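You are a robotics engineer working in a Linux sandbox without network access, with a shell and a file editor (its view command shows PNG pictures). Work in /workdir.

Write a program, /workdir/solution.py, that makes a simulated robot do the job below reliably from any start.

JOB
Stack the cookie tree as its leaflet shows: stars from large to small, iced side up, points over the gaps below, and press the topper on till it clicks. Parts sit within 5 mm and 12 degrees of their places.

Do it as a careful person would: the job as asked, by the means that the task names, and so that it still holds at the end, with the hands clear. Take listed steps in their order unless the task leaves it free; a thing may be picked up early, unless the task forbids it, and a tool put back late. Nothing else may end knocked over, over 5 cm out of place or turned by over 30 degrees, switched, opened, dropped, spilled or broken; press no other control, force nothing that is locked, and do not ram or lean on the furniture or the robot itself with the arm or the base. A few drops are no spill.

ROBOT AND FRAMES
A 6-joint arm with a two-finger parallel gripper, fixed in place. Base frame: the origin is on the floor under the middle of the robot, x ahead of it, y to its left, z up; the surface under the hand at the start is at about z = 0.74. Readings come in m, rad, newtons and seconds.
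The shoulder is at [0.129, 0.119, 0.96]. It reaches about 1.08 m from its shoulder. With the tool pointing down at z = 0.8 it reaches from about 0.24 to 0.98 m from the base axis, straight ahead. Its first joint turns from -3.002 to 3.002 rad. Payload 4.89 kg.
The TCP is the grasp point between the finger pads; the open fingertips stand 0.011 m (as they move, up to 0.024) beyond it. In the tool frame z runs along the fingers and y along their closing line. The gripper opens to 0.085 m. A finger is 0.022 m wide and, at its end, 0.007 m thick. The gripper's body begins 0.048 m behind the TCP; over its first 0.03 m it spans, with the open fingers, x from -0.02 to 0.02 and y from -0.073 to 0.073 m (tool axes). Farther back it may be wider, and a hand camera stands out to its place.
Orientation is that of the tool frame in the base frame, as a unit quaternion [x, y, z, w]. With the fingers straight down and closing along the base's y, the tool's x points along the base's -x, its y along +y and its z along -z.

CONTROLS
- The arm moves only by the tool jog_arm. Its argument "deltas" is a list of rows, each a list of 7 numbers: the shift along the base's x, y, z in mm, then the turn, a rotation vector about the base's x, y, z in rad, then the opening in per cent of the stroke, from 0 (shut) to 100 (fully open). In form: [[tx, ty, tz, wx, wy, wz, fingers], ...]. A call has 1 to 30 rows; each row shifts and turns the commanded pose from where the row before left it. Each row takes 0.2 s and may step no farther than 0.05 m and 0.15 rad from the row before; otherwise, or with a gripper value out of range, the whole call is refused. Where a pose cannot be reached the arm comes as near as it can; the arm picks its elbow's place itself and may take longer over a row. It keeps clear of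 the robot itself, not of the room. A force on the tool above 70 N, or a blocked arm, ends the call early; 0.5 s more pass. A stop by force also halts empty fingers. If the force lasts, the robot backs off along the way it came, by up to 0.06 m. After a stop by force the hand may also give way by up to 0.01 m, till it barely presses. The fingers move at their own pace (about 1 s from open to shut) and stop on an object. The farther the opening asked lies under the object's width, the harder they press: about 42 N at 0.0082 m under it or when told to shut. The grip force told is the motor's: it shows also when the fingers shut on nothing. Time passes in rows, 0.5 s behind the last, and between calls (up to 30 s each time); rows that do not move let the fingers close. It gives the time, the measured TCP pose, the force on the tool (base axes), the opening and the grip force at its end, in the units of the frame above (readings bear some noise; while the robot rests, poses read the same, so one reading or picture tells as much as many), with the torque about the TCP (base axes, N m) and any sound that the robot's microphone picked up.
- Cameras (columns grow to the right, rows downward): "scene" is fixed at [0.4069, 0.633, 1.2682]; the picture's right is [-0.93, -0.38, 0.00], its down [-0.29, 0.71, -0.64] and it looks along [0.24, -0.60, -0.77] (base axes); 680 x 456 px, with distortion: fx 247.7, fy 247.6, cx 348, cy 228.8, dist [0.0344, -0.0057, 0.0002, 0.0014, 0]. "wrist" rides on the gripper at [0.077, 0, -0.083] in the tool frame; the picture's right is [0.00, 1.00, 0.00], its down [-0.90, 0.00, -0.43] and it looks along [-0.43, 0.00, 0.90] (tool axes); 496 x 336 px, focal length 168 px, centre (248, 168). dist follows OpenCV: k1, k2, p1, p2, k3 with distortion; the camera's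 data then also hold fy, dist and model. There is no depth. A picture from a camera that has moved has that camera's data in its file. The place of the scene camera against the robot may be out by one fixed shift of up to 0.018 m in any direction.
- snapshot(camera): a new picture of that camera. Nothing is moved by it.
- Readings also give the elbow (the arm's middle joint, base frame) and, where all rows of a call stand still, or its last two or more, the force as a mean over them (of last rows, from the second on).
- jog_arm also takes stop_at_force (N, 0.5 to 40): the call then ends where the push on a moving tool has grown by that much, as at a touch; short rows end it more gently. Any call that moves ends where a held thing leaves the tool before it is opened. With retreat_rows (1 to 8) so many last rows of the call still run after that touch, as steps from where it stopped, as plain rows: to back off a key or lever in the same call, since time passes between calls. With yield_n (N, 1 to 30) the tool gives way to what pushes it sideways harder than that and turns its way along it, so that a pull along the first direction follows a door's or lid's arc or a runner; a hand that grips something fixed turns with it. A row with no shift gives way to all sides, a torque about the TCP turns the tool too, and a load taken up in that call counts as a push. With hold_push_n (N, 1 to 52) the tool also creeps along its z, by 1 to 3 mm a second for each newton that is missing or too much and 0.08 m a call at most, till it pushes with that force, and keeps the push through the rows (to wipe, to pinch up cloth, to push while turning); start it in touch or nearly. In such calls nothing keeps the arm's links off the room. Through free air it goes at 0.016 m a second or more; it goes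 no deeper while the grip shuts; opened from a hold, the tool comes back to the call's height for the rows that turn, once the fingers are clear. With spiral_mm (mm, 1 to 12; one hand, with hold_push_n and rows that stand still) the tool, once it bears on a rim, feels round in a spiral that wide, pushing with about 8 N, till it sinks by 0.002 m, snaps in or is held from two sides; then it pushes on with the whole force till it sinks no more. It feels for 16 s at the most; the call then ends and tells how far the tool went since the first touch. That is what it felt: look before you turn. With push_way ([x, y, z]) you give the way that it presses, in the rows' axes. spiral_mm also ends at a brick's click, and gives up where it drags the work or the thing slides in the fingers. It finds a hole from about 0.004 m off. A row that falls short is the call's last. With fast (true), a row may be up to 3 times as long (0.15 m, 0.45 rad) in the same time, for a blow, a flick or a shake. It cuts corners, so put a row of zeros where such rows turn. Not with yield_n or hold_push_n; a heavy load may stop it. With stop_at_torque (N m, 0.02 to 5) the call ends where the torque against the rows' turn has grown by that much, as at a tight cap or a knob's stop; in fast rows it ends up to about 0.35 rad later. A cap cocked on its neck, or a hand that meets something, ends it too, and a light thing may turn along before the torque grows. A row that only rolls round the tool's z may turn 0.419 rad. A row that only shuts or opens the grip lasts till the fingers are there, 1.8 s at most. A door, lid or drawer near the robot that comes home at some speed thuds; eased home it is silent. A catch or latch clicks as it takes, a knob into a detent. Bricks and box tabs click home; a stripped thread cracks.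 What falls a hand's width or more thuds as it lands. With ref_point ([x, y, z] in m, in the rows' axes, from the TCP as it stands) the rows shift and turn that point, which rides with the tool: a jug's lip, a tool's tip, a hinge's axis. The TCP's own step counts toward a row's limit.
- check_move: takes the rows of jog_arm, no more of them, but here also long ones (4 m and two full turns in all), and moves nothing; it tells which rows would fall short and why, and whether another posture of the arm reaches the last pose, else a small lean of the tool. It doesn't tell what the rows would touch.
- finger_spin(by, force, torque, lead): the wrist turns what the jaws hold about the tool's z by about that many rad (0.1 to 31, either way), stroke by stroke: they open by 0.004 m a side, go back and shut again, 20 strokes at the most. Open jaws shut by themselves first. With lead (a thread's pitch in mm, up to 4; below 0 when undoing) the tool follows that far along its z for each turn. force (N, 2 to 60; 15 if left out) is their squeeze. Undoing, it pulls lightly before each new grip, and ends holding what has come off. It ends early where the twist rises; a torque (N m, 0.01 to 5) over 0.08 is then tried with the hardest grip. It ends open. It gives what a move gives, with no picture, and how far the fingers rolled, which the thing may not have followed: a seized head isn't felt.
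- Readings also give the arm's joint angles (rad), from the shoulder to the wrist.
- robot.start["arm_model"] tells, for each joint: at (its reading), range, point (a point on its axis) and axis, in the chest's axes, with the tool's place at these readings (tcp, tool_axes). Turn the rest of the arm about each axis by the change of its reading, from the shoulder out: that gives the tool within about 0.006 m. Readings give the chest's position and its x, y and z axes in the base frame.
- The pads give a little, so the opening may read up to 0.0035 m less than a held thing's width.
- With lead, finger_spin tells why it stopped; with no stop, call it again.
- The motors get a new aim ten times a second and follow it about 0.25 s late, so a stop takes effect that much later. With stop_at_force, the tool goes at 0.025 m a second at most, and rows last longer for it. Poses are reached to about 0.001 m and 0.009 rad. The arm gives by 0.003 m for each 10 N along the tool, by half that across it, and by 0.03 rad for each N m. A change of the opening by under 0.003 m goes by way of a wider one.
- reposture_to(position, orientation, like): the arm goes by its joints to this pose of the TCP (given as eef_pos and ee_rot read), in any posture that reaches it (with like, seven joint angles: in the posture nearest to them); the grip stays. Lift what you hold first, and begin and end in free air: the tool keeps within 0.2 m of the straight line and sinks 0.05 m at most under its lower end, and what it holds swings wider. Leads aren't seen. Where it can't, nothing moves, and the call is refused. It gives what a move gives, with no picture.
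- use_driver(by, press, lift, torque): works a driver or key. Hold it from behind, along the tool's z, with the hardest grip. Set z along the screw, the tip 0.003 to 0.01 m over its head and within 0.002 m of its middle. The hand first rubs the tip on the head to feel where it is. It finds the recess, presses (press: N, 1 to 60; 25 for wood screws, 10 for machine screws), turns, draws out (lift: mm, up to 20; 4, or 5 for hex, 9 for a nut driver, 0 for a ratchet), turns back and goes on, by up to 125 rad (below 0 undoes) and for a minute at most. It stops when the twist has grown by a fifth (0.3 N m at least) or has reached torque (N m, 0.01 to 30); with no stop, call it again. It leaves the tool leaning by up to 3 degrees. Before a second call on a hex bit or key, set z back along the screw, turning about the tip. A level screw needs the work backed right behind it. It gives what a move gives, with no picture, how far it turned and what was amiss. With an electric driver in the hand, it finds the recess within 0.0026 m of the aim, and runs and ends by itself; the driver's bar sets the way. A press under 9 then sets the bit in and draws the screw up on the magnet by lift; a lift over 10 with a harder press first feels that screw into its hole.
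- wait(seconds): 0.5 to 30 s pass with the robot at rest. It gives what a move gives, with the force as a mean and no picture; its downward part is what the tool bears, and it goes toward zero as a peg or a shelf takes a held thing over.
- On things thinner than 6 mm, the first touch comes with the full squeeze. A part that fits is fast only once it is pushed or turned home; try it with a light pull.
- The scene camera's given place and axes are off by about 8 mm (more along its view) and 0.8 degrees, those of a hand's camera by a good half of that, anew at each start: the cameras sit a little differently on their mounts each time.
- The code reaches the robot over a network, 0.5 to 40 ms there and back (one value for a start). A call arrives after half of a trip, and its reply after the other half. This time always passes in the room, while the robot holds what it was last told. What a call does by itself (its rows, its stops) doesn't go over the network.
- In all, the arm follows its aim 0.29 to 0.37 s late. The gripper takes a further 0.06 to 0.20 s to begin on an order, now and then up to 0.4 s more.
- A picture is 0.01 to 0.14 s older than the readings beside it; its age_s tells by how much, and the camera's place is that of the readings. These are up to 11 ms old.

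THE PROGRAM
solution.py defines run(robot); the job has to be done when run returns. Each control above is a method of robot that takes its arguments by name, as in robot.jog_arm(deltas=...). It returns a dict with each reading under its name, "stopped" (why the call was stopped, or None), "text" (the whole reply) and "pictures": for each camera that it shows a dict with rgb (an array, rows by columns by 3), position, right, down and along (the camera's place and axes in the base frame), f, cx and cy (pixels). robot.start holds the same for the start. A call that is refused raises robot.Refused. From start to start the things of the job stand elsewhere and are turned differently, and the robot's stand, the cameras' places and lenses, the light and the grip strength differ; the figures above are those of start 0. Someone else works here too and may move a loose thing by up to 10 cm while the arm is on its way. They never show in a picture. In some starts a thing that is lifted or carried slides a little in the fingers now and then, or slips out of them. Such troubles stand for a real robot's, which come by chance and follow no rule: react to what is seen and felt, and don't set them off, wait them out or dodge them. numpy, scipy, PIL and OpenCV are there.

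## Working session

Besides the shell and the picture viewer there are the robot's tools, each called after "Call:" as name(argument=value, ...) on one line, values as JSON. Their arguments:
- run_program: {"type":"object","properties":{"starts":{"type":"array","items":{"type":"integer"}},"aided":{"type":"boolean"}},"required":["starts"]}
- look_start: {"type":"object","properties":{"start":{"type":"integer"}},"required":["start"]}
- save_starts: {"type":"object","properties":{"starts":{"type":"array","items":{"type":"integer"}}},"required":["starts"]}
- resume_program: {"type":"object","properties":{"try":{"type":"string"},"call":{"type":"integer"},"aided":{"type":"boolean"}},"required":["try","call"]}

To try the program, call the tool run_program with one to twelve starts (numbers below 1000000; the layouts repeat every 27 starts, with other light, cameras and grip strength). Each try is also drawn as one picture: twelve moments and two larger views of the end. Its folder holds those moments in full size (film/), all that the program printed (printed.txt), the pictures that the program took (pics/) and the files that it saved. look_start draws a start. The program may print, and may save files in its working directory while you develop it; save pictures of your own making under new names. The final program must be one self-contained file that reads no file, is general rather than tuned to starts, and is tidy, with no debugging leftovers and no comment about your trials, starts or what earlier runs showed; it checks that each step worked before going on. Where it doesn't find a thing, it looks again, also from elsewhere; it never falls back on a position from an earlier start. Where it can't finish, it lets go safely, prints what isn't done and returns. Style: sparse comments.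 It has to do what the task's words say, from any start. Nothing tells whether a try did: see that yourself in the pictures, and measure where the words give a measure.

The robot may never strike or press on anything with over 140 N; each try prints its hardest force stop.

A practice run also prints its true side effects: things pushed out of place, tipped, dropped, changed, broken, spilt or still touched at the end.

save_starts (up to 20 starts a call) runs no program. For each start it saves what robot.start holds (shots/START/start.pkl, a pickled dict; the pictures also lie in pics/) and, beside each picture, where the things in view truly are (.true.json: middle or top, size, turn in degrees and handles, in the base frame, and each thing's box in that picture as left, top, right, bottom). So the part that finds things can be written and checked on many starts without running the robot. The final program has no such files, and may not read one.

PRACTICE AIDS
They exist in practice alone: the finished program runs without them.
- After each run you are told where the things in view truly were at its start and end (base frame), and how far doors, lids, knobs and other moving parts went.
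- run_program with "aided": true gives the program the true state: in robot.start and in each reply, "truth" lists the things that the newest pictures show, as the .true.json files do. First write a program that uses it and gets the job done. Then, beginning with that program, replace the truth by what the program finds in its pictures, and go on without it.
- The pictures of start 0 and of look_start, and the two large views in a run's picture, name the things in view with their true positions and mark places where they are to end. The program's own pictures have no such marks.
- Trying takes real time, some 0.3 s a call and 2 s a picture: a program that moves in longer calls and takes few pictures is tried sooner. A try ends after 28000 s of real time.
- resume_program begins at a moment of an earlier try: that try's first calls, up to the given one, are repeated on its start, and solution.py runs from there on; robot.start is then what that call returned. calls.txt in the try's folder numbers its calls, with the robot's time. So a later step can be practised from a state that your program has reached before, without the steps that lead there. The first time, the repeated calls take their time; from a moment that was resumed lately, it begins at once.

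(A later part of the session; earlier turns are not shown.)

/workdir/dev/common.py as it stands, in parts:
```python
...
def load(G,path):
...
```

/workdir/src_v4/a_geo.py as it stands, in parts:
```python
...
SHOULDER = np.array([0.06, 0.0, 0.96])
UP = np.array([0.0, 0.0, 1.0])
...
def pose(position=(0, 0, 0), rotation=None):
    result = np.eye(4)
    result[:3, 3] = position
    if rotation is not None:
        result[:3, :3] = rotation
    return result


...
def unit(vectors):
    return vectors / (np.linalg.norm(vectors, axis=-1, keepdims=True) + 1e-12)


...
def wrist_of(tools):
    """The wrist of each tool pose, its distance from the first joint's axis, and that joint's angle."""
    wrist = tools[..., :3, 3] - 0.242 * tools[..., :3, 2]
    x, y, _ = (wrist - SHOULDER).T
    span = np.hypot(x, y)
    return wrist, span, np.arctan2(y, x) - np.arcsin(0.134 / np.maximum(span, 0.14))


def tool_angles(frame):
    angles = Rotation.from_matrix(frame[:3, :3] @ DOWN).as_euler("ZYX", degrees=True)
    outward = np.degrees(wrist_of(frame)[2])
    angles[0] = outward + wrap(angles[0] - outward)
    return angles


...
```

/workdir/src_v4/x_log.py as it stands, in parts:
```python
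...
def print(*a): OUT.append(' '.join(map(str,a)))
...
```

```bash
cd /workdir; sed -n 331,620p src/h_job.py
```

```text
    def back_out(self):
        if self.way_out is not None:
            self.arm.follow([self.way_out], 0.02)
            self.way_out = None

    def let_go(self):
        self.arm.grip(self.grip.width + 0.012)
        self.held = None

    def lower_to(self, height, **options):
        """Lower the held part till its lowest point is at this height or on something; tells how far it is off."""
        def to_go():
            return carry(self.arm.tool @ self.held.frame, self.held.shape.points)[:, 2].min() - height

        for short, step, force in ((0.006, 0.005, 6), (0, 0.002, 4)):
            if to_go() > short and self.arm.lower(to_go() - short, step, force, **options):
                break
        return to_go()

    def free_spots(self, radius):
        """Places on the table with room all round, the handiest first."""
        even = cv2.erode(self.surface, disc(radius + 0.012)) == self.surface
        empty = self.space().under(GRID, radius + 0.05) == self.surface
        usable = even & empty & self.area & ~around(self.stand.middle, 0.18)
        reach = np.linalg.norm(GRID - SHOULDER[:2], axis=2)
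        cost = (np.linalg.norm(GRID - self.arm.tool[:2, 3], axis=2) + 2 * np.abs(reach - 0.58)
                + 0.2 * (self.surface == TABLE))
        return [(*GRID[cell], self.surface[cell]) for cell in peaks(np.where(usable, -cost, -9), -5, 0.04, 30)]

    def set_aside(self):
        """Put the held part down upright, else leaning so that it topples upright, else as it lay."""
        space, shape, grip = self.space(), self.held.shape, self.grip
        foot = pose((shape.points @ level(grip.heading)).max() * level(grip.heading), spin("z", grip.heading))
        leans = (0,) if shape is TOPPER else (0, 25, 45, 55, 63)
        ways = [(np.eye(4), foot @ pose(rotation=spin("y", lean)) @ inverse(foot)) for lean in leans]
        ways.append((inverse(grip.face),) * 2)
        rise = max(0, 0.001 - grip.low)
        for (resting, leaning), spot in itertools.product(ways, self.free_spots(shape.radius)):
            frames = np.array([pose(spot, spin("z", yaw)) for yaw in range(0, 360, 15)])
            tools = pose((rise + 0.002) * UP) @ frames @ leaning @ inverse(self.held.frame)
            free = tools[:, 2, 2] < -0.22
            free[free] = space.free(tools[free], grip.width + 0.012, margin=0.006)
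            free[free] = space.free(pose(HOVER * UP) @ tools[free], self.arm.width, self.held, 0.01, 0.005)
            parts = [Thing(shape, frame @ resting) for frame in frames[free]]
            next_picks = [min((pick.cost for pick in pick_options(space, part, [])), default=9) for part in parts]
            for best in np.argsort(awkwardness(tools[free]) + next_picks)[:2]:
                with contextlib.suppress(NoWay):
                    self.go(shifted(tools[free][best], HOVER * UP))
                    self.way_out = self.arm.target
                    self.lower_to(spot[2] + rise)
                    self.let_go()
                    self.parts.append(parts[best])
                    return self.back_out()
        raise GiveUp(f"there is no free spot for the {name_of(shape)}")

    def check_load(self, view):
        """Find out how far the part has sunk or hinged in the fingers."""
        load, pivot = view.load, self.grip.pivot
        if len(edges_of(load, view)[0]) < 10:
            return

        def moved(six):
            return load.frame @ pivot @ twist(six) @ inverse(pivot)

        slack, hinges = (HINGED, (0, 0.14, -0.14, -0.3)) if load.shape in STARS else (SINKING, (0,))
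        guesses = [(0, 0, 0, 0, hinge, 0) for hinge in hinges] + [(0, 0, -0.005, 0, 0, 0)]
        seen = ranked(fit(Thing(load.shape, moved(six)), [view], slack, pivot=pivot) for six in guesses)[0]
        if seen.match < 0.25:
            raise Setback(f"the {name_of(load.shape)} has shifted in the fingers")
        change = difference(load.frame @ pivot, seen.frame @ pivot) * [0, 0, 1, 0, slack is HINGED, 1]
        self.held.frame = inverse(self.arm.tool) @ moved(change)

    def mount(self):
        """Carry the held part over the rod and down to its seat."""
        arm, shape = self.arm, self.held.shape
        seat = mount_pose(self.space(), self.seats(shape), self.grip)
        if seat is None:
            raise Setback("there is no room for the hand at the tree")

        def tool_at(height):
            search = 0.001 * (self.misses > 1) * level(110 * self.misses)
            return pose(self.stand.frame[:3, 3] + search + height * UP, seat[:3, :3]) @ inverse(self.held.frame)

        self.go(tool_at(ROD_TOP + 0.025))
        view = self.look()
        stand = self.fit_stand([view])
        if self.tries or stand.match < 0.45 or apart(stand.frame, self.stand.frame) > 0.002:
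            over_rod = self.stand.frame[:3, 3] + (ROD_TOP + 0.05 + shape.height / 2) * UP
            self.lost = True
            self.confirm_stand([view] + self.look_at(over_rod, other_side(arm.tool), 20))
            self.lost = False
            self.go(tool_at(ROD_TOP + 0.025))
            view = self.look()
        self.check_load(view)
        self.way_out = tool_at(ROD_TOP + 0.025)
        arm.follow([tool_at(ROD_TOP + 0.006)], 0.01)
        arm.settle(tool_at(ROD_TOP + 0.006))
        if shape is TOPPER:
            self.press(seat[2, 3])
        else:
            self.thread(seat)
            if self.lower_to(seat[2, 3] - 0.0005, yield_n=GIVE) > 0.005:
                self.lost = True
                raise Setback(f"the {name_of(shape)} did not reach its seat")
        self.leave_rod()

    def thread(self, seat):
        """Get the part over the tip of the rod. A star that misses it hinges up without much force."""
        arm, shape = self.arm, self.held.shape
        barred = arm.lower(0.022, 0.001, 4, yield_n=GIVE)
        if shape in STARS and not barred:
            self.check_load(self.look())
        part = arm.tool @ self.held.frame
        if barred or part[2, 3] > TABLE + ROD_TOP - 0.009:
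            self.misses += 1
            raise Setback(f"the {name_of(shape)} did not go onto the rod")
        if lean_of(part) > 4:
            arm.follow([pose(part[:3, 3], seat[:3, :3]) @ inverse(self.held.frame)])

    def press(self, height):
        arm = self.arm
        arm.clicked = False
        for force in (4, 4, 4, 8, 14, 20):
            to_go = (arm.tool @ self.held.frame)[2, 3] - height
            if force > 4 and to_go > 0.006:
                break
            arm.lower(to_go + 0.001 + force / 3000, 0.001, force, yield_n=GIVE)
            if arm.clicked:
                return
        self.misses += 1
        raise Setback("the topper did not click")

    def leave_rod(self):
        self.let_go()
        self.way_out = shifted(self.arm.target, 0.02 * UP - 0.04 * self.arm.target[:3, 2])
        self.back_out()

    def find_on_rod(self, shape, views):
        """The next part as these views show it in its seat, or None."""
        seat = self.seats(shape)[0]
        yaws = {RING: [0], TOPPER: range(0, 180, 30)}.get(shape, range(0, 60, 10))
        rises = (0, 0.006) if shape is TOPPER else (0,)
        part = ranked(fit(Thing(shape, seat @ pose(rise * UP, spin("z", yaw))), views, ON_ROD)
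                      for yaw in yaws for rise in rises)[0]
        near = np.linalg.norm((part.frame - seat)[:3, 3]) < 0.005 + rises[-1]
        shows = ring_shows(seat, views) if shape is RING else shape is TOPPER or icing(part, views)[0] >= 0
        return part if near and shows and part.match > 0.33 else None

    def look_at_seat(self, shape):
        seat = self.seats(shape)[0][:3, 3]
        headings = bearing(seat) + np.array([-30, 30])
        return [view for heading in headings
                for view in self.look_at(seat - 0.05 * level(heading) + 0.07 * UP, heading, 20)]

    def accept(self, shape, views):
        """Count the next part as done if it is seen in its seat, after putting it right if need be."""
        part = self.find_on_rod(shape, views)
        if part is None:
            return False
        seat = min(self.seats(shape), key=lambda seat: np.linalg.norm(seat - part.frame))
        turn = wrap(yaw_of(seat) - yaw_of(part.frame))
        if shape is TOPPER and not self.arm.clicked:
            self.take_on_rod(shape, [pose((*seat[:2, 3], part.frame[2, 3]), spin("z", yaw_of(part.frame)))])
            self.press(seat[2, 3])
        elif shape in STARS and abs(turn) > 4.5:
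            frames = [seat @ pose(0.0005 * UP, spin("z", angle)) for angle in np.linspace(-turn, 0, 10)]
            self.take_on_rod(shape, frames)
            self.arm.send(np.array(frames) @ inverse(self.held.frame))
        else:
            self.tree.append(Thing(shape, seat))
            self.failed_picks, self.tries, self.misses, self.surplus = [], 0, 0, 0
            return True
        self.leave_rod()
        raise Setback(f"the {name_of(shape)} had to be put right")

    def take_on_rod(self, shape, frames):
        """Grip a part that sits on the rod in the first of these frames, with room to reach the last."""
        space, first = self.space(), frames[0]
        grips = [grip for grip in GRIPS[shape] if (first @ grip.tool)[2, 2] < -0.45]
        for grip in sorted(grips, key=lambda grip: (not grip.firm, grip.cost + awkwardness([first @ grip.tool])[0])):
            if all(mount_pose(space, [frame], grip) is not None for frame in (first, frames[-1])):
                pick = Pick(0, Thing(shape, first), grip, first @ grip.tool, min(grip.width + 0.012, STROKE), True)
                self.go(shifted(pick.tool, (TABLE + ROD_TOP + 0.03 - first[2, 3]) * UP), opening=pick.opening)
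                return self.take(pick)
        raise GiveUp(f"the {name_of(shape)} could not be put right on the rod")

    def take_off(self, part):
        """Lift a part off the rod."""
        self.lost = True
        self.take_on_rod(part.shape, [part.frame])
        self.arm.send(line(self.arm.target, self.way_out, 0.006), yield_n=GIVE)
        self.back_out()
        self.lost = False

    def check_tree(self):
        """Measure how the stars are turned; tells how many parts must come off to reach one that is wrong."""
        self.lost = True
        views = self.look_at_seat(self.wanted)
        self.confirm_stand(views)
        self.lost = self.shaken = False
        for k in reversed(range(1, len(self.tree), 2)):
            star, clear = self.tree[k], [view.without([self.stand] + self.tree[k + 1:]) for view in views]
            fits = [fit(Thing(star.shape, star.frame @ pose(rotation=spin("z", turn))), clear, TURNING, (3, 2, 1, 1))
                    for turn in range(0, 60, 10)]
            fits[0].match += 0.07
            star.frame = pose(star.frame[:3, 3], spin("z", yaw_of(ranked(fits)[0].frame)))
        turns = np.array([yaw_of(star.frame) - 30 * k - self.turn for k, star in enumerate(self.tree[1::2])])
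        if abs(shift := wrap(turns[0], 60)) > 5:
            self.turn, turns = self.turn + shift, turns - shift
        wrong = np.maximum(np.abs(wrap(turns, 60)), np.abs(wrap(np.diff(turns, prepend=0), 60))) > 8
        return len(self.tree) - 2 * wrong.argmax() - 1 if wrong.any() else 0

    def take_stock(self):
        """Get to a known state with empty fingers, whatever happened before."""
        if self.held and not self.arm.holding():
            self.held, self.lost = None, True
        self.back_out()
        if self.lost:
            self.find_stand()
            shape, views = self.wanted, []
            if self.sightings and not self.held:
                self.shaken = True
                views = self.look_at_seat(shape)
                self.confirm_stand(views)
            if not (views and self.accept(shape, views)):
                self.survey(views=views)
            self.lost = False
        if self.held:
            self.set_aside()

    def add(self, shape):
        if self.fetch(shape):
            self.mount()
            self.lost = True
            self.lost = not self.accept(shape, [self.look()])

    def go_on(self):
        """Put the next part on the tree, or take one off that is in the way."""
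        shape = self.wanted
        if len(self.tree) > 1 and not self.surplus and (shape is TOPPER or self.shaken and not self.tries):
            self.surplus = self.check_tree()
        stuck = [part for part in self.parts if apart(part.frame, self.stand.frame) < 0.008]
        if stuck:
            self.parts.remove(stuck[0])
            self.take_off(stuck[0])
        elif self.surplus:
            self.surplus -= 1
            self.take_off(self.tree.pop())
        else:
            self.add(shape)

    def build(self):
        for _ in range(150):
            done = len(self.tree)
            if done == len(ORDER):
                return
            if self.tries == 12:
                break
            try:
                self.take_stock()
                if len(self.tree) == done:
                    self.go_on()
            except Setback as why:
                print(f"Trying again: {why}.")
            self.tries += len(self.tree) == done
        raise GiveUp(f"the {name_of(self.wanted)} could not be put on")

    def withdraw(self):
        """Put down what is still held and take the hand away."""
        def empty_hand():
            if self.held:
                self.set_aside()

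        def rise():
            self.go(pose(self.arm.tool[:3, 3] * [0.85, 1, 0] + 1.1 * UP, aim(bearing(self.arm.tool[:3, 3]), 0)))

        for step in (self.back_out, empty_hand, rise):
            with contextlib.suppress(Setback, GiveUp, self.robot.Refused):
                step()


def run(robot):
    builder = Builder(robot)
    try:
        builder.build()
    except (GiveUp, robot.Refused) as why:
        left = ", ".join(name_of(shape) for shape in ORDER[len(builder.tree):])
        print(f"Not done: {why}. Not on the tree: {left}.")
    builder.withdraw()
```

```bash
cd /workdir; cat dev/t61.py; echo ------; cat dev/t46.py; echo ------; cat dev/t37.py; echo -----; cat src/x_log.py src/x_drop.py src/x_resume.py; cat lg.sh res.sh mk.sh; ls runs | tail -30
```

```text
from t37 import *
import t37; globals().update(vars(t37))
D,eye=load(G,'/workdir/runs/026_start50/D.pkl'); b=bench(D,eye,500); b.turn=90.
p=[p for p in b.parts if p.shape is RING][0]; p.frame=pose((.671,.158,.74)); print(desc(p))
h=b.space().height; i,j=cell_of(p.middle); im=u8((h[i-50:i+50,j-50:j+50]-TABLE)/.03)
v=[q for q in D['pics'] if q['n']==461][0]['view']
cv2.imwrite('/workdir/pics/s6.png',np.hstack([cv2.resize(im[::-1,::-1],None,fx=4,fy=4,interpolation=0)[...,None].repeat(3,2),overlay(G,p,v,100,4,False)])[...,::-1])
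------
from t37 import *
import t37; globals().update(vars(t37))
D=pickle.load(open('/workdir/runs/022_start4/D.pkl','rb'))
rng=np.random.default_rng(int(sys.argv[1]))
for n,kinds in ((1080,['topper']),(200,['ring','rim','star','flip']),(700,['ring','rim','star','flip'])):
  b=bench(D,None,n); b.turn=90.
  for kind in kinds:
    res=[]; t0=time.process_time()
    for i in range(25):
        sh={'topper':TOPPER,'ring':RING,'rim':RING}.get(kind) or STARS[len(b.tree)//2]
        b.parts=[p for p in b.parts if p.shape is not TOPPER]
        for _ in range(200):
            r=rng.uniform(.075,.14); spot=b.stand.frame[:3,3]+r*level(rng.uniform(0,360)); spot[2]=b.surface[cell_of(spot)]
            if kind=='topper': g=topper_guesses(spot)[6:]; p=g[rng.integers(len(g))]
            elif kind=='rim': p=rim_guesses(spot)[rng.integers(6)]
            else: p=Thing(sh,pose(spot,spin('z',rng.uniform(0,60))))
            if kind=='flip': p=p.flipped()
            if b.space().above(p.frame[None],p.shape.points,0,-.002)[0]: break
        keep=b.parts; b.parts=keep+[p]
        ok=pick_options(b.space(p),p,[]) or (kind=='rim' and pick_options(b.space(p),p.flipped(),[]))
        res.append('.' if ok else 'p' if next(push_options(b.space(),b.space(p),p),None) else 'X')
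        if res[-1]=='X' and len(sys.argv)>2:
            o=b.space(p); sl=[w for w in range(0,360,20) if o.above(np.array([shifted(p.frame,s*.08*level(w)) for s in (.2,.4,.7,1)]),p.shape.points,0,-.004).all()]
            pk=[w for w in sl if pick_options(o,Thing(p.shape,shifted(p.frame,.08*level(w))),[])]
            d=p.middle-b.stand.frame[:3,3]; print('   r %.0f dir %.0f z %.4f'%(1000*np.hypot(*d[:2]),np.degrees(np.arctan2(d[1],d[0])),p.points[:,2].min()),'axis %.0f'%np.degrees(np.arctan2(p.frame[1,2],p.frame[0,2])),len(sl),pk)
        b.parts=keep
    print(n,len(b.tree),kind,''.join(res),'%.0fs'%(time.process_time()-t0))
------
from common import *
mods('a','b','c','d','e','f','g','h'); G=globals()
def bench(D,eye,n):
    k=max(k for k in D['states'] if k<=n); st=D['states'][k]
    b=Builder.__new__(Builder); T=lambda p:Thing(ORDER[p[0]],p[1].copy())
    b.eye=eye; b.tree=[T(p) for p in st['tree']]; b.parts=[T(p) for p in st['parts']]; b.stand=Thing(STAND,st['stand']); b.held=None
    b.surface,b.ground,b.area,b.leaflet=D['surface'],D['ground'],D['first']['area'],D['first']['leaflet']; b.sightings=[1]*30; b.failed_picks=[]
    return b
def desc(t): return '%s(%.3f,%.3f,%.4f l%.0f q%.2f)'%(name_of(t.shape).replace(' mm star','s').replace('ring','r'),*t.middle,lean_of(t.frame),t.match)
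if __name__=='__main__':
    D,eye=load(G,'/workdir/runs/020_start0/D.pkl')
    V=lambda a,b:[p['view'] for p in D['pics'] if a<=p['n']<=b]
    b=bench(D,eye,165); s0=b.stand.frame.copy()
    for d in ((-6,-2),(6,3),(0,8),(9,0),(-8,5)):
        b.stand=Thing(STAND,shifted(s0,np.r_[d,0]/1000)); r=b.fit_stand(V(167,169)); print(d,((r.frame-s0)[:2,3]*1e3).round(1),'%.2f'%r.match)
    b=bench(D,eye,165); b.look_at=lambda *a:[]
    for rng in ((173,189),(191,203)):
        t=time.process_time(); b.survey(views=V(*rng)); print(len(b.parts),[desc(p) for p in b.parts if p.shape is not RING],'%.1f'%(time.process_time()-t))
    views=V(173,189); known=[b.stand]+b.tree+[p for p in b.parts if p.shape is not STARS[2]]
    g=find_tumbled(STARS[2],views,b.area,known); print([desc(x) for x in g[:4]])
    nearest=best_views(b.uncovered(views,g[0].points[:,2].min()),g[0].middle,5); print(len(nearest))
    p=settle_on(g,nearest); print(desc(p),is_real(p,nearest))
    cv2.imwrite('/workdir/pics/s6.png',np.hstack([overlay(G,p,v,90,4) for v in nearest])[...,::-1])
-----


import pickle, time, traceback
LOG=[]; PICS=[]
_run=run
class Spy:
    def __init__(s,r): s.r=r; s.start=r.start; s.Refused=r.Refused; s.n=0; s.t=0; s.truth=None
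    def jog_arm(s,**k):
        o=s.r.jog_arm(**k); s.n+=1; s.t=o['time_s']; s.last=o
        known=('time_s','eef_pos','ee_rot','contact_force','mean force','ft_torque','width','finger_force','joint angles','elbow','joints allow','chest')
        extra=[l.replace('the force on the tool changed by as much as was asked','touch').split('; the commanded')[0] for l in o['text'].split('\n') if not l.startswith(known)]
        LOG.append((s.n,k,{a:b for a,b in o.items() if a!='pictures'}))
        if extra or o['stopped']: print('   [%d] %s F%s w%.4f z%.4f'%(s.n,extra,o['contact_force'],o['width'],o['eef_pos'][2]))
        return o
    def snapshot(s,**k):
        o=s.r.snapshot(**k); s.n+=1; s.truth=o.get('truth')
        p=dict(o['pictures'][k['camera']]); p['rgb']=cv2.imencode('.png',p['rgb'])[1]
        PICS.append(dict(n=s.n,pic=p,truth=s.truth,reply={a:b for a,b in getattr(s,'last',s.start).items() if a not in('pictures','truth','arm_model')},stage=list(STAGE),
            seat=B[0].eye.seat,held=B[0].held and (name_of(B[0].held.shape),B[0].held.frame),stand=B[0].stand and B[0].stand.frame,level=len(B[0].tree)))
        return o
    def __getattr__(s,a): return getattr(s.r,a)
STAGE=[]; B=[]; SPY=[]
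def desc(t): return '%s(%.3f,%.3f,%.4f l%.0f q%.2f)'%(name_of(t.shape).replace(' mm star','s').replace('ring','r'),*t.frame[:3,3],lean_of(t.frame),t.match)
def hook(cls,name,after=None,before=None):
    f=getattr(cls,name)
    def g(self,*a,**k):
        STAGE.append(name)
        try:
            if before: before(self,*a,**k)
            r=f(self,*a,**k)
            if after: after(self,r,*a,**k)
            return r
        finally: STAGE.pop()
    setattr(cls,name,g)
OUT=[]
def print(*a): OUT.append(' '.join(map(str,a)))
def P(*a): print('[%d %.0fs]'%(SPY[0].n,SPY[0].t),*a)
_init=Bench.__init__
def init(self,robot): B.append(self); _init(self,robot)
Bench.__init__=init
hook(Bench,'survey',lambda s,r,*a,**k:P('survey',len(s.parts),' '.join(desc(t) for t in sorted(s.parts,key=lambda t:t.shape is not s.wanted)[:17 if not s.tree else 8])))
FIRST={}
def keep(s,r,*a,**k):
    if not FIRST: FIRST.update(parts=[(name_of(t.shape),t.frame.copy()) for t in s.parts],stand=s.stand.frame.copy(),ground=s.ground.copy(),surface=s.surface.copy(),area=s.area.copy(),leaflet=s.leaflet.copy(),tool=s.arm.tool.copy())
hook(Bench,'survey',keep)
hook(Builder,'fetch',lambda s,r,sh:P('  fetched',r,'style','%d %.0f %.0f'%(s.grip.style[0],s.grip.style[1]*1000,s.grip.style[2]*1000),'ang',tool_angles(s.arm.tool).round(),'w %.4f'%s.arm.width,'off',((s.held.frame-inverse(s.grip.tool))[:3,3]*1000).round(1)))
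def truly(t):
    L=[x for x in SPY[0].truth or [] if t.shape.kind in x['name'] and np.linalg.norm(x['centre']-t.middle)<.02]
    return ' '.join('TRUE d%s tilt %s size %.0f'%(((t.middle-x['centre'])*1e3).round(),x['tilt'],x['size'][0]*1e3) for x in L[:1])
hook(Builder,'take',None,lambda s,p:P('  take',desc(p.part),truly(p.part)))
hook(Builder,'add',None,lambda s,sh:P('ADD',len(s.tree),name_of(sh)))
hook(Builder,'set_aside',lambda s,r:P('  aside',desc(s.parts[-1])))
hook(Builder,'mount')
hook(Builder,'push_clear',None,lambda s,p:P('  PUSH?',desc(p)))
hook(Builder,'thread'); hook(Builder,'press'); hook(Builder,'take_stock')
FITS=[]
_fit0=fit
def fit(*a,**k):
    r=_fit0(*a,**k); FITS.append(r); del FITS[:-12]; return r
def loadinfo(s,r,v):
    d=difference(v.load.frame@s.grip.pivot,s.arm.tool@s.held.frame@s.grip.pivot)
    P('  load q%.2f'%max(t.match for t in FITS[-(5 if s.held.shape in STARS else 2):]),'up %.1f hinge %.1f yaw %.1f'%(d[2]*1e3,-np.degrees(d[4]),np.degrees(d[5])))
hook(Builder,'check_load',loadinfo)
hook(Builder,'let_go',None,lambda s:P('  let go at',desc(Thing(s.held.shape,s.arm.tool@s.held.frame)),'F',s.arm.reply['contact_force'],'ang',tool_angles(s.arm.tool).round()))
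def insp(s,r,sh,vs):
    t=ranked(FITS[-(1 if sh is RING else 12 if sh is TOPPER else 6):])[0]; q=t.match
    P('  inspect',r is not None,len(vs),desc(t),'q%.2f'%q,'dyaw %.1f'%wrap(yaw_of(t.frame)-yaw_of(s.seats(sh)[0]),60),'dz %.1f'%(1000*(t.frame[2,3]-s.seats(sh)[0][2,3])))
hook(Builder,'find_on_rod',insp)
hook(Builder,'take_on_rod',None,lambda s,t,a:P('  TURN' if 'take_off' not in STAGE else '  OFF',name_of(t)))
hook(Builder,'take_off')
def treeinfo(s,r):
    tr={int(round((.114-x['size'][0])/.01)):x['yaw'] for p in PICS[-2:] for x in p['truth'] or [] if 'star' in x['name'] and x['centre'][2]>.77}
    P('  tree surplus',r,'turn %.0f'%s.turn,' '.join('%.0f(%s)'%(wrap(yaw_of(t.frame)-30*k-s.turn,60),'%.0f'%wrap(tr[k]-30*k-s.turn,60) if k in tr else '?') for k,t in enumerate(s.tree[1::2])))
hook(Builder,'check_tree',treeinfo)
hook(Bench,'calibrate_on_stand',lambda s,r,v:P('keen %.2f'%s.eye.keen))
hook(Bench,'fit_stand',lambda s,r,v:P('  stand',len(v),'q%.2f'%r.match,((r.frame-s.stand.frame)[:2,3]*1e3).round(1)))
STATES={}
def state(s):
    th=lambda t:t and (ORDER.index(t.shape),t.frame.copy())
    STATES[SPY[0].n]=dict(tree=[th(t) for t in s.tree],parts=[th(t) for t in s.parts],stand=s.stand and s.stand.frame.copy(),held=th(s.held),grip=s.held and GRIPS[s.held.shape].index(s.grip),
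        way_out=s.way_out,target=s.arm.target,opening=s.arm.opening,lost=s.lost,tries=s.tries,seat=s.eye.seat.copy())
hook(Builder,'take_stock',None,state)
_fit=fit
def run(robot):
    spy=Spy(robot); SPY.append(spy)
    try: _run(spy)
    except Exception: print(traceback.format_exc())
    P('END',len(B[0].tree),'cpu %.0f'%time.process_time())
    for k in range(0,len(PICS),90): pickle.dump(PICS[k:k+90],open('P%02d.pkl'%(k//90),'wb'))
    flips={(round(x['size'][0]*1e3),x['tilt']) for p in PICS[-12:] for x in p['truth'] or [] if 'star' in x['name'] and x['centre'][2]>.77 and x['tilt']>8}
    OUT[-1]+=' tilted %s'%flips if flips else ''
    pickle.dump(dict(states=STATES,first=FIRST,log=LOG,pics=[],eye=(B[0].eye.gain,B[0].eye.offset,B[0].eye.seat,B[0].eye.keen),ground=B[0].ground,surface=B[0].surface),open('D.pkl','wb'))
    open('log.txt','w').write('\n'.join(OUT)+'\n')
    __import__('builtins').print('\n'.join([l[:200] for l in OUT if l.startswith(('Try','Not','Trace')) or 'TURN' in l][-5:]+OUT[-1:]))


DROPPED=set(); RNG=[]
_jog=Spy.jog_arm
def jog(s,**k):
    b=B[0]
    if not RNG: RNG.append(np.random.default_rng(int(np.asarray(s.start['pictures']['wrist']['rgb'],int).sum())))
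    if STAGE[-1:]==['mount'] and b.held and len(b.tree) not in DROPPED and len(k['deltas'])>6:
        DROPPED.add(len(b.tree))
        if b.held.shape is not RING or RNG[0].random()<.6:
            n=int(RNG[0].integers(3,len(k['deltas'])+1))
            rows=[list(r) for r in k['deltas'][:n]]
            for r in rows[-2:]: r[6]=min(100,r[6]+24)
            o=dict(_jog(s,deltas=rows)); o['stopped']='dropped on purpose; '
            P('DROP',name_of(b.held.shape),'row',n,'of',len(k['deltas']),np.round(o['eef_pos'],3),'stand',b.stand.frame[:2,3].round(3))
            return o
    return _jog(s,**k)
Spy.jog_arm=jog


RES=('RUNNAME',CALLNO)
_init2=Builder.__init__
def init2(s,robot):
    D=pickle.load(open('/workdir/runs/%s/D.pkl'%RES[0],'rb')); st=D['states'][max(k for k in D['states'] if k<=RES[1])]
    robot.start=dict(robot.start); robot.start['pictures']=robot.r.snapshot(camera='wrist')['pictures']
    _init2(s,robot); T=lambda p:Thing(ORDER[p[0]],p[1].copy())
    s.eye.gain,s.eye.offset,s.eye.seat,s.eye.keen=D['eye']
    s.tree=[T(p) for p in st['tree']]; s.parts=[T(p) for p in st['parts']]; s.stand=Thing(STAND,st['stand'])
    s.surface,s.ground,s.area,s.leaflet=D['surface'],D['ground'],D['first']['area'],D['first']['leaflet']; s.sightings=[1]*30
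    s.arm.opening=st['opening'] if st['held'] else min(robot.start['width'],STROKE)
    if st['held']: s.held=T(st['held']); s.grip=GRIPS[s.held.shape][st['grip']]
    s.lost=st['lost']; s.way_out=st['way_out']
Builder.__init__=init2
#!/bin/bash
grep -v -E "touch|stand [12] q0.[5-9]|  load|let go|ADD|dropped on" /workdir/runs/$1/log.txt | sed -E 's/(survey [0-9]+ [^)]*\)).*/\1/' | cut -c1-150
#!/bin/bash
cd /workdir; ./mk.sh x_log.py x_resume.py; sed -i "s/RUNNAME/$1/; s/CALLNO/$2/" solution.py
#!/bin/bash
cd /workdir; ./build.sh a_geo.py b_room.py c_arm.py d_view.py e_fit.py f_find.py g_plan.py h_job.py "$@"
022_start6
023_start4
024_start28
024_start29
024_start30
024_start32
024_start34
024_start35
024_start37
024_start38
025_start39
025_start40
025_start41
025_start42
025_start44
025_start45
025_start46
025_start47
025_start48
025_start49
026_start27
026_start31
026_start33
026_start42
026_start43
026_start47
026_start50
026_start51
026_start52
026_start53
```

```bash
cd /workdir; ./lg.sh 026_start50 | tail -32; python - <<'E'
import pickle
D=pickle.load(open('/workdir/runs/026_start50/D.pkl','rb')); print(list(D['states'])[-8:])
E
echo; grep -n -B6 -A6 "out of reach" runs/026_start43/log.txt | cut -c1-330 | head -40
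```

```text
[244 475s]   inspect True 1 r(0.699,0.240,0.8530 l1 q0.85) q0.85 dyaw 0.6 dz -0.0
[251 488s]   take 74s(0.469,0.017,0.7400 l0 q0.64) TRUE d[-0.  1. -0.] tilt 0 size 74
[256 496s]   fetched True style 20 41 1 ang [  4. -20.   0.] w 0.0410 off [0.1 0.  0.5]
[268 518s]   inspect True 1 74s(0.699,0.240,0.8640 l0 q0.52) q0.52 dyaw -0.1 dz -0.0
[275 532s]   take r(0.671,0.134,0.7458 l27 q0.97) TRUE d[-1. -0.  1.] tilt 28 size 24
[279 539s]   fetched True style 27 24 1 ang [ 58.  -5. -16.] w 0.0223 off [0.1 0.  0.6]
   [280] ['stopped in row 8: the held thing left the tool'] F[-0.7, -1.6, 0.3] w0.0177 z0.8765
Trying again: stopped in row 8: the held thing left the tool.
[288 555s]   inspect False 2 r(0.699,0.240,0.8748 l0 q0.37) q0.37 dyaw -2.4 dz -1.2
[302 579s] survey 7 r(0.897,0.369,0.7481 l7 q1.01)
[308 598s]   take r(0.896,0.369,0.7480 l0 q1.10) TRUE d[-1. -0.  1.] tilt 0 size 24
[312 605s]   fetched True style 27 24 1 ang [ 88. -27.  -0.] w 0.0232 off [0.1 0.  0.9]
[325 632s]   inspect True 1 r(0.699,0.240,0.8761 l0 q0.84) q0.84 dyaw 0.5 dz 0.1
[330 640s]   tree surplus 0 turn 90 -0(0) -1(-1) -0(0) -1(0) -0(0)
[336 655s]   take 64s(0.808,0.487,0.7480 l0 q0.99) TRUE d[-0.  0.  0.] tilt 0 size 64
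[344 666s]   fetched True style 27 36 1 ang [  7. -27.  -0.] w 0.0358 off [ 0.5  0.  -0.8]
[355 685s]   inspect True 1 64s(0.699,0.241,0.8872 l0 q0.53) q0.53 dyaw 0.1 dz 0.2
[363 703s]   take r(0.812,0.202,0.7400 l0 q0.96) TRUE d[-1.  0.  1.] tilt 0 size 24
[367 710s]   fetched True style 20 24 1 ang [120. -20.   0.] w 0.0222 off [-0.1  0.  -0.4]
[380 734s]   inspect True 1 r(0.699,0.240,0.8981 l0 q0.80) q0.80 dyaw 3.5 dz -0.9
[387 747s]   take 54s(0.665,0.594,0.7480 l0 q0.98) TRUE d[-0.  0.  0.] tilt 0 size 54
[392 756s]   fetched True style 20 49 1 ang [ 45. -20.  -0.] w 0.0488 off [0.6 0.  0.6]
[402 774s]   inspect True 1 54s(0.700,0.240,0.9090 l0 q0.63) q0.63 dyaw -0.0 dz -1.0
[407 782s]   PUSH? r(0.671,0.158,0.7400 l0 q0.96)
[421 808s] survey 3 r(0.672,0.158,0.7406 l7 q0.94)
[425 818s]   PUSH? r(0.671,0.158,0.7400 l0 q0.92)
[439 844s] survey 3 r(0.672,0.159,0.7402 l7 q0.94)
[443 854s]   PUSH? r(0.671,0.158,0.7400 l0 q0.93)
[457 880s] survey 3 r(0.671,0.158,0.7401 l4 q0.93)
[461 888s]   PUSH? r(0.671,0.158,0.7400 l0 q0.93)
Not done: no ring was found within reach. Not on the tree: ring, 44 mm star, topper.
[462 893s] END 14 cpu 71
[223, 244, 268, 280, 325, 355, 380, 402]

76-[264 521s]   stand 1 q0.58 [ 0.2 -0.2]
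77-[264 521s]   load q0.49 up -3.6 hinge -1.7 yaw 0.0
78-[271 532s]   load q0.51 up -0.0 hinge 0.1 yaw 0.1
79-[273 537s]   let go at 74s(0.556,0.082,0.8636 l0 q0.00) F [0.7, -0.5, 0.7] ang [ -0. -36.   0.]
80-[276 540s]   inspect True 1 74s(0.556,0.082,0.8635 l0 q0.55) q0.55 dyaw -0.3 dz -0.5
81-[276 540s] ADD 10 ring
82:   [281] ["out of reach, approached as far as the arm can: row 6 (row 6: the arm would meet the robot's body; short by 0.002 m and 0.087 rad)"] F[0.2, 0.2, -0.8] w0.0851 z0.8177
83:   [285] ["out of reach, approached as far as the arm can: row 1 (row 1: the arm would meet the robot's body; short by 0.008 m and 0.017 rad)"] F[0.1, -0.8, -0.4] w0.0382 z0.8177
84-[285 558s]   take r(0.396,0.073,0.7400 l0 q0.88) TRUE d[-0.  0.  0.] tilt 0 size 24
85:   [286] ["out of reach, approached as far as the arm can: row 1 (row 1: the arm would meet the robot's body; short by 0.008 m and 0.0 rad)"] F[-0.4, 0.2, 0.6] w0.0382 z0.8177
86:   [287] ["out of reach, approached as far as the arm can: row 1 (row 1: the arm would meet the robot's body; short by 0.032 m and 0.0 rad)"] F[-0.1, 0.7, 0.2] w0.0382 z0.8177
87:   [288] ["out of reach, approached as far as the arm can: row 1 (row 1: the arm would meet the robot's body; short by 0.032 m and 0.0 rad)"] F[-0.1, -0.1, 0.2] w0.0382 z0.8177
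88:   [289] ["out of reach, approached as far as the arm can: row 1 (row 1: the arm would meet the robot's body; short by 0.032 m and 0.0 rad)"] F[-1.0, 0.2, 0.8] w0.0382 z0.8177
89:   [290] ["out of reach, approached as far as the arm can: row 1 (row 1: the arm would meet the robot's body; short by 0.032 m and 0.0 rad)"] F[0.5, -0.5, 0.3] w0.0382 z0.8177
90-Trying again: the fingers missed the ring.
91-[294 569s] ADD 10 ring
92-[301 587s]   take r(0.396,0.073,0.7400 l0 q0.85) TRUE d[0. 0. 0.] tilt 0 size 24
93-[306 595s]   fetched True style 27 24 1 ang [164. -28.   5.] w 0.0224 off [ 4.9  0.  -3.6]
94-[308 600s]   stand 1 q0.64 [ 0.4 -0.7]
95-[310 604s]   stand 2 q0.64 [ 0.3 -0.5]
```

```bash
cd /workdir; cat dev/t60.py; cat > dev/t62.py <<'E'
from t37 import *
import t37; globals().update(vars(t37))
D=pickle.load(open('/workdir/runs/026_start43/D.pkl','rb'))
st=D['states'][276]; tgt=st['target']
for n,k,o in D['log']:
    if 277<=n<=306:
        for r in k['deltas']:
            tgt=pose(tgt[:3,3]+np.array(r[:3])/1000,Rotation.from_rotvec(r[3:6]).as_matrix()@tgt[:3,:3])
        tool=pose(o['eef_pos'],Rotation.from_quat(o['ee_rot']).as_matrix())
        def ah(t):
            t=t[None]; wrist,span,swing=wrist_of(t); out=np.c_[np.cos(swing),np.sin(swing),0*swing]; side=np.cross(UP,out); back=np.cross(side,t[:,:3,2]); knee=wrist+.1*unit(back)
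            return '%.3f %.3f span %.3f'%(((knee-SHOULDER)*out).sum(1)[0],knee[0,2]-.96,span[0])
        print(n,len(k['deltas']),'tgt',tgt[:3,3].round(3),tool_angles(tgt).round(),ah(tgt),'| tool',tool[:3,3].round(3),tool_angles(tool).round(),ah(tool),np.round(o['joint angles'],2), 'OOR' if 'out of reach' in o['text'] else '')
        if o['stopped'] or 'yield_n' in k: tgt=tool
E
OMP_NUM_THREADS=1 python dev/t62.py 2>&1 | cut -c1-220
```

```text
from t37 import *
import t37; globals().update(vars(t37))
R=[]
for f in sorted(glob.glob('/workdir/runs/02[4-6]*/D.pkl')):
    D=pickle.load(open(f,'rb'))
    T=np.array([toolof(G,o) for n,k,o in D['log']]); J=np.array([o['joint angles'] for n,k,o in D['log']])
    wrist, span, swing = wrist_of(T); out = np.c_[np.cos(swing), np.sin(swing), 0 * swing]; side = np.cross(UP, out)
    knee = wrist + 0.1 * unit(np.cross(side, T[:, :3, 2])); ahead, rise = ((knee - SHOULDER) * out).sum(1), knee[:, 2] - SHOULDER[2]
    k=J[:,3].argmax(); R.append((J[k,3],f[14:-6],ahead[k].round(3),np.hypot(ahead,rise)[k].round(3),span[k].round(3),tool_angles(T[k]).round(),J[k].round(2)))
for r in sorted(R,key=lambda r:-r[0])[:9]: print(*r)
277 14 tgt [0.396 0.072 0.802] [18.  0.  0.] 0.216 0.084 span 0.343 | tool [0.395 0.071 0.802] [18. -0. -0.] 0.215 0.084 span 0.342 [-0.19  0.05  0.    2.57  2.62  1.57 -0.51] 
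279 22 tgt [0.394 0.068 0.813] [ 66. -30.   1.] 0.161 0.077 span 0.292 | tool [0.393 0.069 0.813] [ 66. -30.   1.] 0.160 0.077 span 0.291 [-0.62 -0.05  0.    2.71  2.53  1.07 -1.82] 
281 30 tgt [0.393 0.076 0.813] [-45. -27.   0.] 0.171 0.037 span 0.298 | tool [0.394 0.07  0.818] [ 52. -28.   1.] 0.132 0.070 span 0.268 [-0.61 -0.09  0.    2.78  2.7   1.08 -1.52] OOR
282 1 tgt [0.393 0.076 0.813] [-45. -27.   0.] 0.171 0.037 span 0.298 | tool [0.394 0.07  0.818] [ 52. -28.   1.] 0.132 0.070 span 0.268 [-0.61 -0.09  0.    2.78  2.7   1.08 -1.52] 
284 1 tgt [0.393 0.076 0.813] [-45. -27.   0.] 0.171 0.037 span 0.298 | tool [0.394 0.07  0.818] [ 52. -28.   1.] 0.132 0.070 span 0.268 [-0.61 -0.09  0.    2.78  2.7   1.08 -1.52] 
285 4 tgt [0.392 0.082 0.808] [-44. -27.   0.] 0.171 0.032 span 0.297 | tool [0.394 0.07  0.818] [ 52. -28.   1.] 0.132 0.070 span 0.268 [-0.61 -0.09  0.    2.78  2.7   1.08 -1.52] OOR
286 5 tgt [0.392 0.082 0.767] [-44. -27.   0.] 0.171 -0.009 span 0.297 | tool [0.394 0.07  0.818] [ 52. -28.   1.] 0.132 0.070 span 0.268 [-0.61 -0.09  0.    2.78  2.7   1.08 -1.52] OOR
287 1 tgt [0.391 0.086 0.735] [-44. -27.   0.] 0.172 -0.040 span 0.299 | tool [0.394 0.07  0.818] [ 52. -28.   1.] 0.132 0.070 span 0.268 [-0.61 -0.09  0.    2.78  2.7   1.08 -1.52] OOR
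288 1 tgt [0.39  0.09  0.703] [-44. -27.   0.] 0.174 -0.072 span 0.300 | tool [0.394 0.07  0.818] [ 52. -28.   1.] 0.132 0.070 span 0.268 [-0.61 -0.09  0.    2.78  2.7   1.08 -1.52] OOR
289 1 tgt [0.388 0.095 0.671] [-44. -27.   0.] 0.175 -0.103 span 0.302 | tool [0.394 0.07  0.818] [ 52. -28.   1.] 0.132 0.070 span 0.268 [-0.61 -0.09  0.    2.78  2.7   1.08 -1.52] OOR
290 1 tgt [0.387 0.099 0.639] [-44. -27.   0.] 0.176 -0.135 span 0.303 | tool [0.394 0.07  0.818] [ 52. -28.   1.] 0.132 0.070 span 0.268 [-0.61 -0.09  0.    2.78  2.7   1.08 -1.52] OOR
291 3 tgt [0.387 0.099 0.635] [-44. -27.   0.] 0.176 -0.139 span 0.303 | tool [0.394 0.07  0.818] [ 52. -28.   1.] 0.132 0.070 span 0.268 [-0.61 -0.09  0.    2.78  2.7   1.08 -1.52] 
292 1 tgt [0.387 0.099 0.635] [-44. -27.   0.] 0.176 -0.139 span 0.303 | tool [0.394 0.07  0.818] [ 52. -28.   1.] 0.132 0.070 span 0.268 [-0.61 -0.09  0.    2.78  2.7   1.08 -1.52] 
293 1 tgt [0.387 0.099 0.635] [-44. -27.   0.] 0.176 -0.139 span 0.303 | tool [0.394 0.07  0.818] [ 52. -28.   1.] 0.132 0.070 span 0.268 [-0.61 -0.09  0.    2.78  2.7   1.08 -1.52] 
294 13 tgt [0.392 0.082 0.808] [-44. -27.   0.] 0.171 0.032 span 0.297 | tool [0.398 0.052 0.991] [ 52. -28.   1.] 0.139 0.246 span 0.274 [-0.66 -0.6   0.    2.44  1.83  1.08 -1.58] 
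295 27 tgt [0.389 0.103 0.618] [28.  0. -0.] 0.218 -0.100 span 0.345 | tool [0.395 0.074 0.802] [110. -27.  31.] 0.391 0.091 span 0.486 [-0.23  0.35  0.    2.12  1.77  1.52 -2.3 ] 
296 1 tgt [0.389 0.103 0.618] [28.  0. -0.] 0.218 -0.100 span 0.345 | tool [0.395 0.074 0.802] [110. -27.  31.] 0.391 0.091 span 0.486 [-0.23  0.35  0.    2.12  1.76  1.52 -2.3 ] 
298 17 tgt [0.389 0.098 0.629] [ 76. -27.   0.] 0.173 -0.103 span 0.303 | tool [0.396 0.073 0.81 ] [165. -28.   5.] 0.348 0.111 span 0.456 [-0.16  0.23  0.    2.22  1.96  1.61 -3.06] 
300 1 tgt [0.389 0.098 0.629] [ 76. -27.   0.] 0.173 -0.103 span 0.303 | tool [0.396 0.073 0.81 ] [165. -28.   5.] 0.348 0.111 span 0.456 [-0.16  0.23  0.    2.22  1.96  1.61 -3.06] 
301 4 tgt [0.388 0.093 0.631] [ 74. -27.   0.] 0.167 -0.101 span 0.298 | tool [0.395 0.068 0.812] [164. -28.   5.] 0.346 0.113 span 0.454 [-0.18  0.22  0.    2.22  1.95  1.6  -3.05] 
302 5 tgt [0.388 0.093 0.59 ] [ 74. -27.   0.] 0.167 -0.142 span 0.298 | tool [0.395 0.067 0.772] [164. -28.   5.] 0.345 0.072 span 0.453 [-0.18  0.32  0.    2.25  2.08  1.6  -3.05] 
303 1 tgt [0.387 0.094 0.59 ] [ 74. -27.   0.] 0.167 -0.143 span 0.298 | tool [0.395 0.068 0.772] [164. -28.   5.] 0.346 0.072 span 0.454 [-0.18  0.32  0.    2.25  2.08  1.6  -3.05] 
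304 3 tgt [0.387 0.094 0.586] [ 74. -27.   0.] 0.167 -0.147 span 0.298 | tool [0.395 0.069 0.767] [164. -28.   5.] 0.345 0.067 span 0.453 [-0.18  0.34  0.    2.26  2.09  1.6  -3.05] 
305 1 tgt [0.387 0.094 0.586] [ 74. -27.   0.] 0.167 -0.147 span 0.298 | tool [0.395 0.069 0.767] [164. -28.   5.] 0.345 0.067 span 0.453 [-0.18  0.34  0.    2.26  2.09  1.6  -3.05] 
306 4 tgt [0.388 0.093 0.631] [ 74. -27.   0.] 0.167 -0.101 span 0.298 | tool [0.394 0.068 0.813] [164. -28.   5.] 0.345 0.113 span 0.453 [-0.18  0.22  0.    2.22  1.95  1.6  -3.05] 
```

```bash
cd /workdir; grep -h "tree surplus" runs/02[4-6]*/log.txt | awk '{ $1="";$2="";print}' | cut -c1-120 | sort | uniq -c | sort -rn | head -70 | tail -62 | cut -c9-; grep -n "tree surplus" runs/026_start52/log.txt
```

```text
  tree surplus 0 turn 90 -0(0)
  tree surplus 0 turn 90 0(0) -0(0) -0(0)
  tree surplus 0 turn 90 0(0)
  tree surplus 11 turn 90 0(0) 0(0) -11(0) -0(0) -1(0) 1(0) -0(0) -1(?)
  tree surplus 0 turn 90 1(1) 0(-1) -0(0) -2(-1) 0(0) -2(0) 1(0) -0(?)
  tree surplus 0 turn 90 1(1)
  tree surplus 0 turn 90 1(0) 0(0) -1(1) -0(0) -1(0) 0(0) 2(0) -0(?)
  tree surplus 0 turn 90 0(0) 0(0) 0(0) 0(0) -0(0) 2(2) 1(0) -1(?)
  tree surplus 0 turn 90 0(0) 0(0) -0(0) 0(0)
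  tree surplus 0 turn 90 0(0) 0(0) -0(0) -0(-1)
  tree surplus 0 turn 90 0(0) 0(-1) -0(-1) -0(-1) -2(-1) -1(-1) 0(0) 1(?)
  tree surplus 0 turn 90 0(0) -1(0) 0(0) -1(-1) -1(0) 0(0) 2(0) 1(?)
  tree surplus 0 turn 90 0(0) -0(0) 1(0) -0(1) 2(-1) -0(0) 1(0) -0(?)
  tree surplus 0 turn 90 0(0) -0(0) 1(0) -0(0) -1(0) 0(0) -1(0) -0(?)
  tree surplus 0 turn 90 0(0) -0(0)
  tree surplus 0 turn 90 0(-1) -0(0) 0(0) 0(1) -0(0) -1(-1) 1(0) 0(?)
  tree surplus 0 turn 90 -1(0) 0(0) -1(0) 1(1) -0(0) -0(0) 1(0) -0(?)
  tree surplus 0 turn 90 -1(0) 0(0) -0(0) -0(0) -0(0) 1(-1) 1(0) -0(?)
  tree surplus 0 turn 90 -1(0) -1(0) -0(0) -0(0) -1(1) -0(-1) 1(0) -0(0)
  tree surplus 0 turn 90 -1(0) -1(0) -0(-1) -1(-1) -0(0) 0(1) 0(0) 0(?)
  tree surplus 0 turn 90 -1(0) -0(0) -1(0) 1(0) -1(0) 1(-1) 1(0) 0(?)
  tree surplus 0 turn 90 -0(0) 0(0) 0(0) 1(-1) -1(-1) -2(0) 1(0) 0(?)
  tree surplus 0 turn 90 -0(0) 0(0) -1(0) 1(-1) -1(-1) -0(0) 0(0) 0(?)
  tree surplus 0 turn 90 -0(0) 0(0) -0(0) 0(-1) -1(-3) -1(-1) 2(0) -0(?)
  tree surplus 0 turn 90 -0(0) -1(0) 1(1) 1(0) -1(0) -2(-3) 0(1) 1(?)
  tree surplus 0 turn 90 -0(0) -1(0) 0(0) -0(0) 1(4) 1(1) 0(-1) -1(?)
  tree surplus 0 turn 90 -0(0) -1(-1) -0(0) -1(0) -0(0)
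  tree surplus 0 turn 90 -0(0) -0(0) 0(0) 0(0) -1(0) -1(0) 1(0) 0(?)
  tree surplus 0 turn 90 -0(0) -0(0) 0(0) -1(0) -1(0) -1(0) 1(0) -0(?)
  tree surplus 0 turn 90 -0(0) -0(0) -1(0) -0(0) -2(0) -0(-1) 1(0) -0(?)
  tree surplus 0 turn 90 -0(0) -0(0) -0(0) 1(0) -1(0) -1(0) 1(0) 0(?)
  tree surplus 0 turn 90 -0(0) -0(0) -0(0) 1(0) -1(0) -1(-1) 1(0) -0(?)
  tree surplus 0 turn 90 -0(0) -0(0) -0(0) 1(0) -0(1) 1(0) 0(0) 1(1)
  tree surplus 0 turn 90 -0(0) -0(0) -0(0) 0(0) -1(0) -1(0) 1(0) 0(?)
  tree surplus 0 turn 90 -0(0) -0(0) -0(-1) 0(0) -1(0) 1(0) 1(0) -1(?)
  tree surplus 0 turn 90 -0(0) -0(-1) 0(0) -1(0) 0(1) -0(0) 2(1) 0(?)
133:[466 841s]   tree surplus 11 turn 90 0(0) 0(0) -11(0) -0(0) -1(0) 1(0) -0(0) -1(?)
176:[610 1147s]   tree surplus 0 turn 90 0(0) 0(0) -0(0) 0(0)
238:[813 1492s]   tree surplus 0 turn 90 0(0) 0(0) 0(0) 0(0) -0(0) 2(2) 1(0) -1(?)
```

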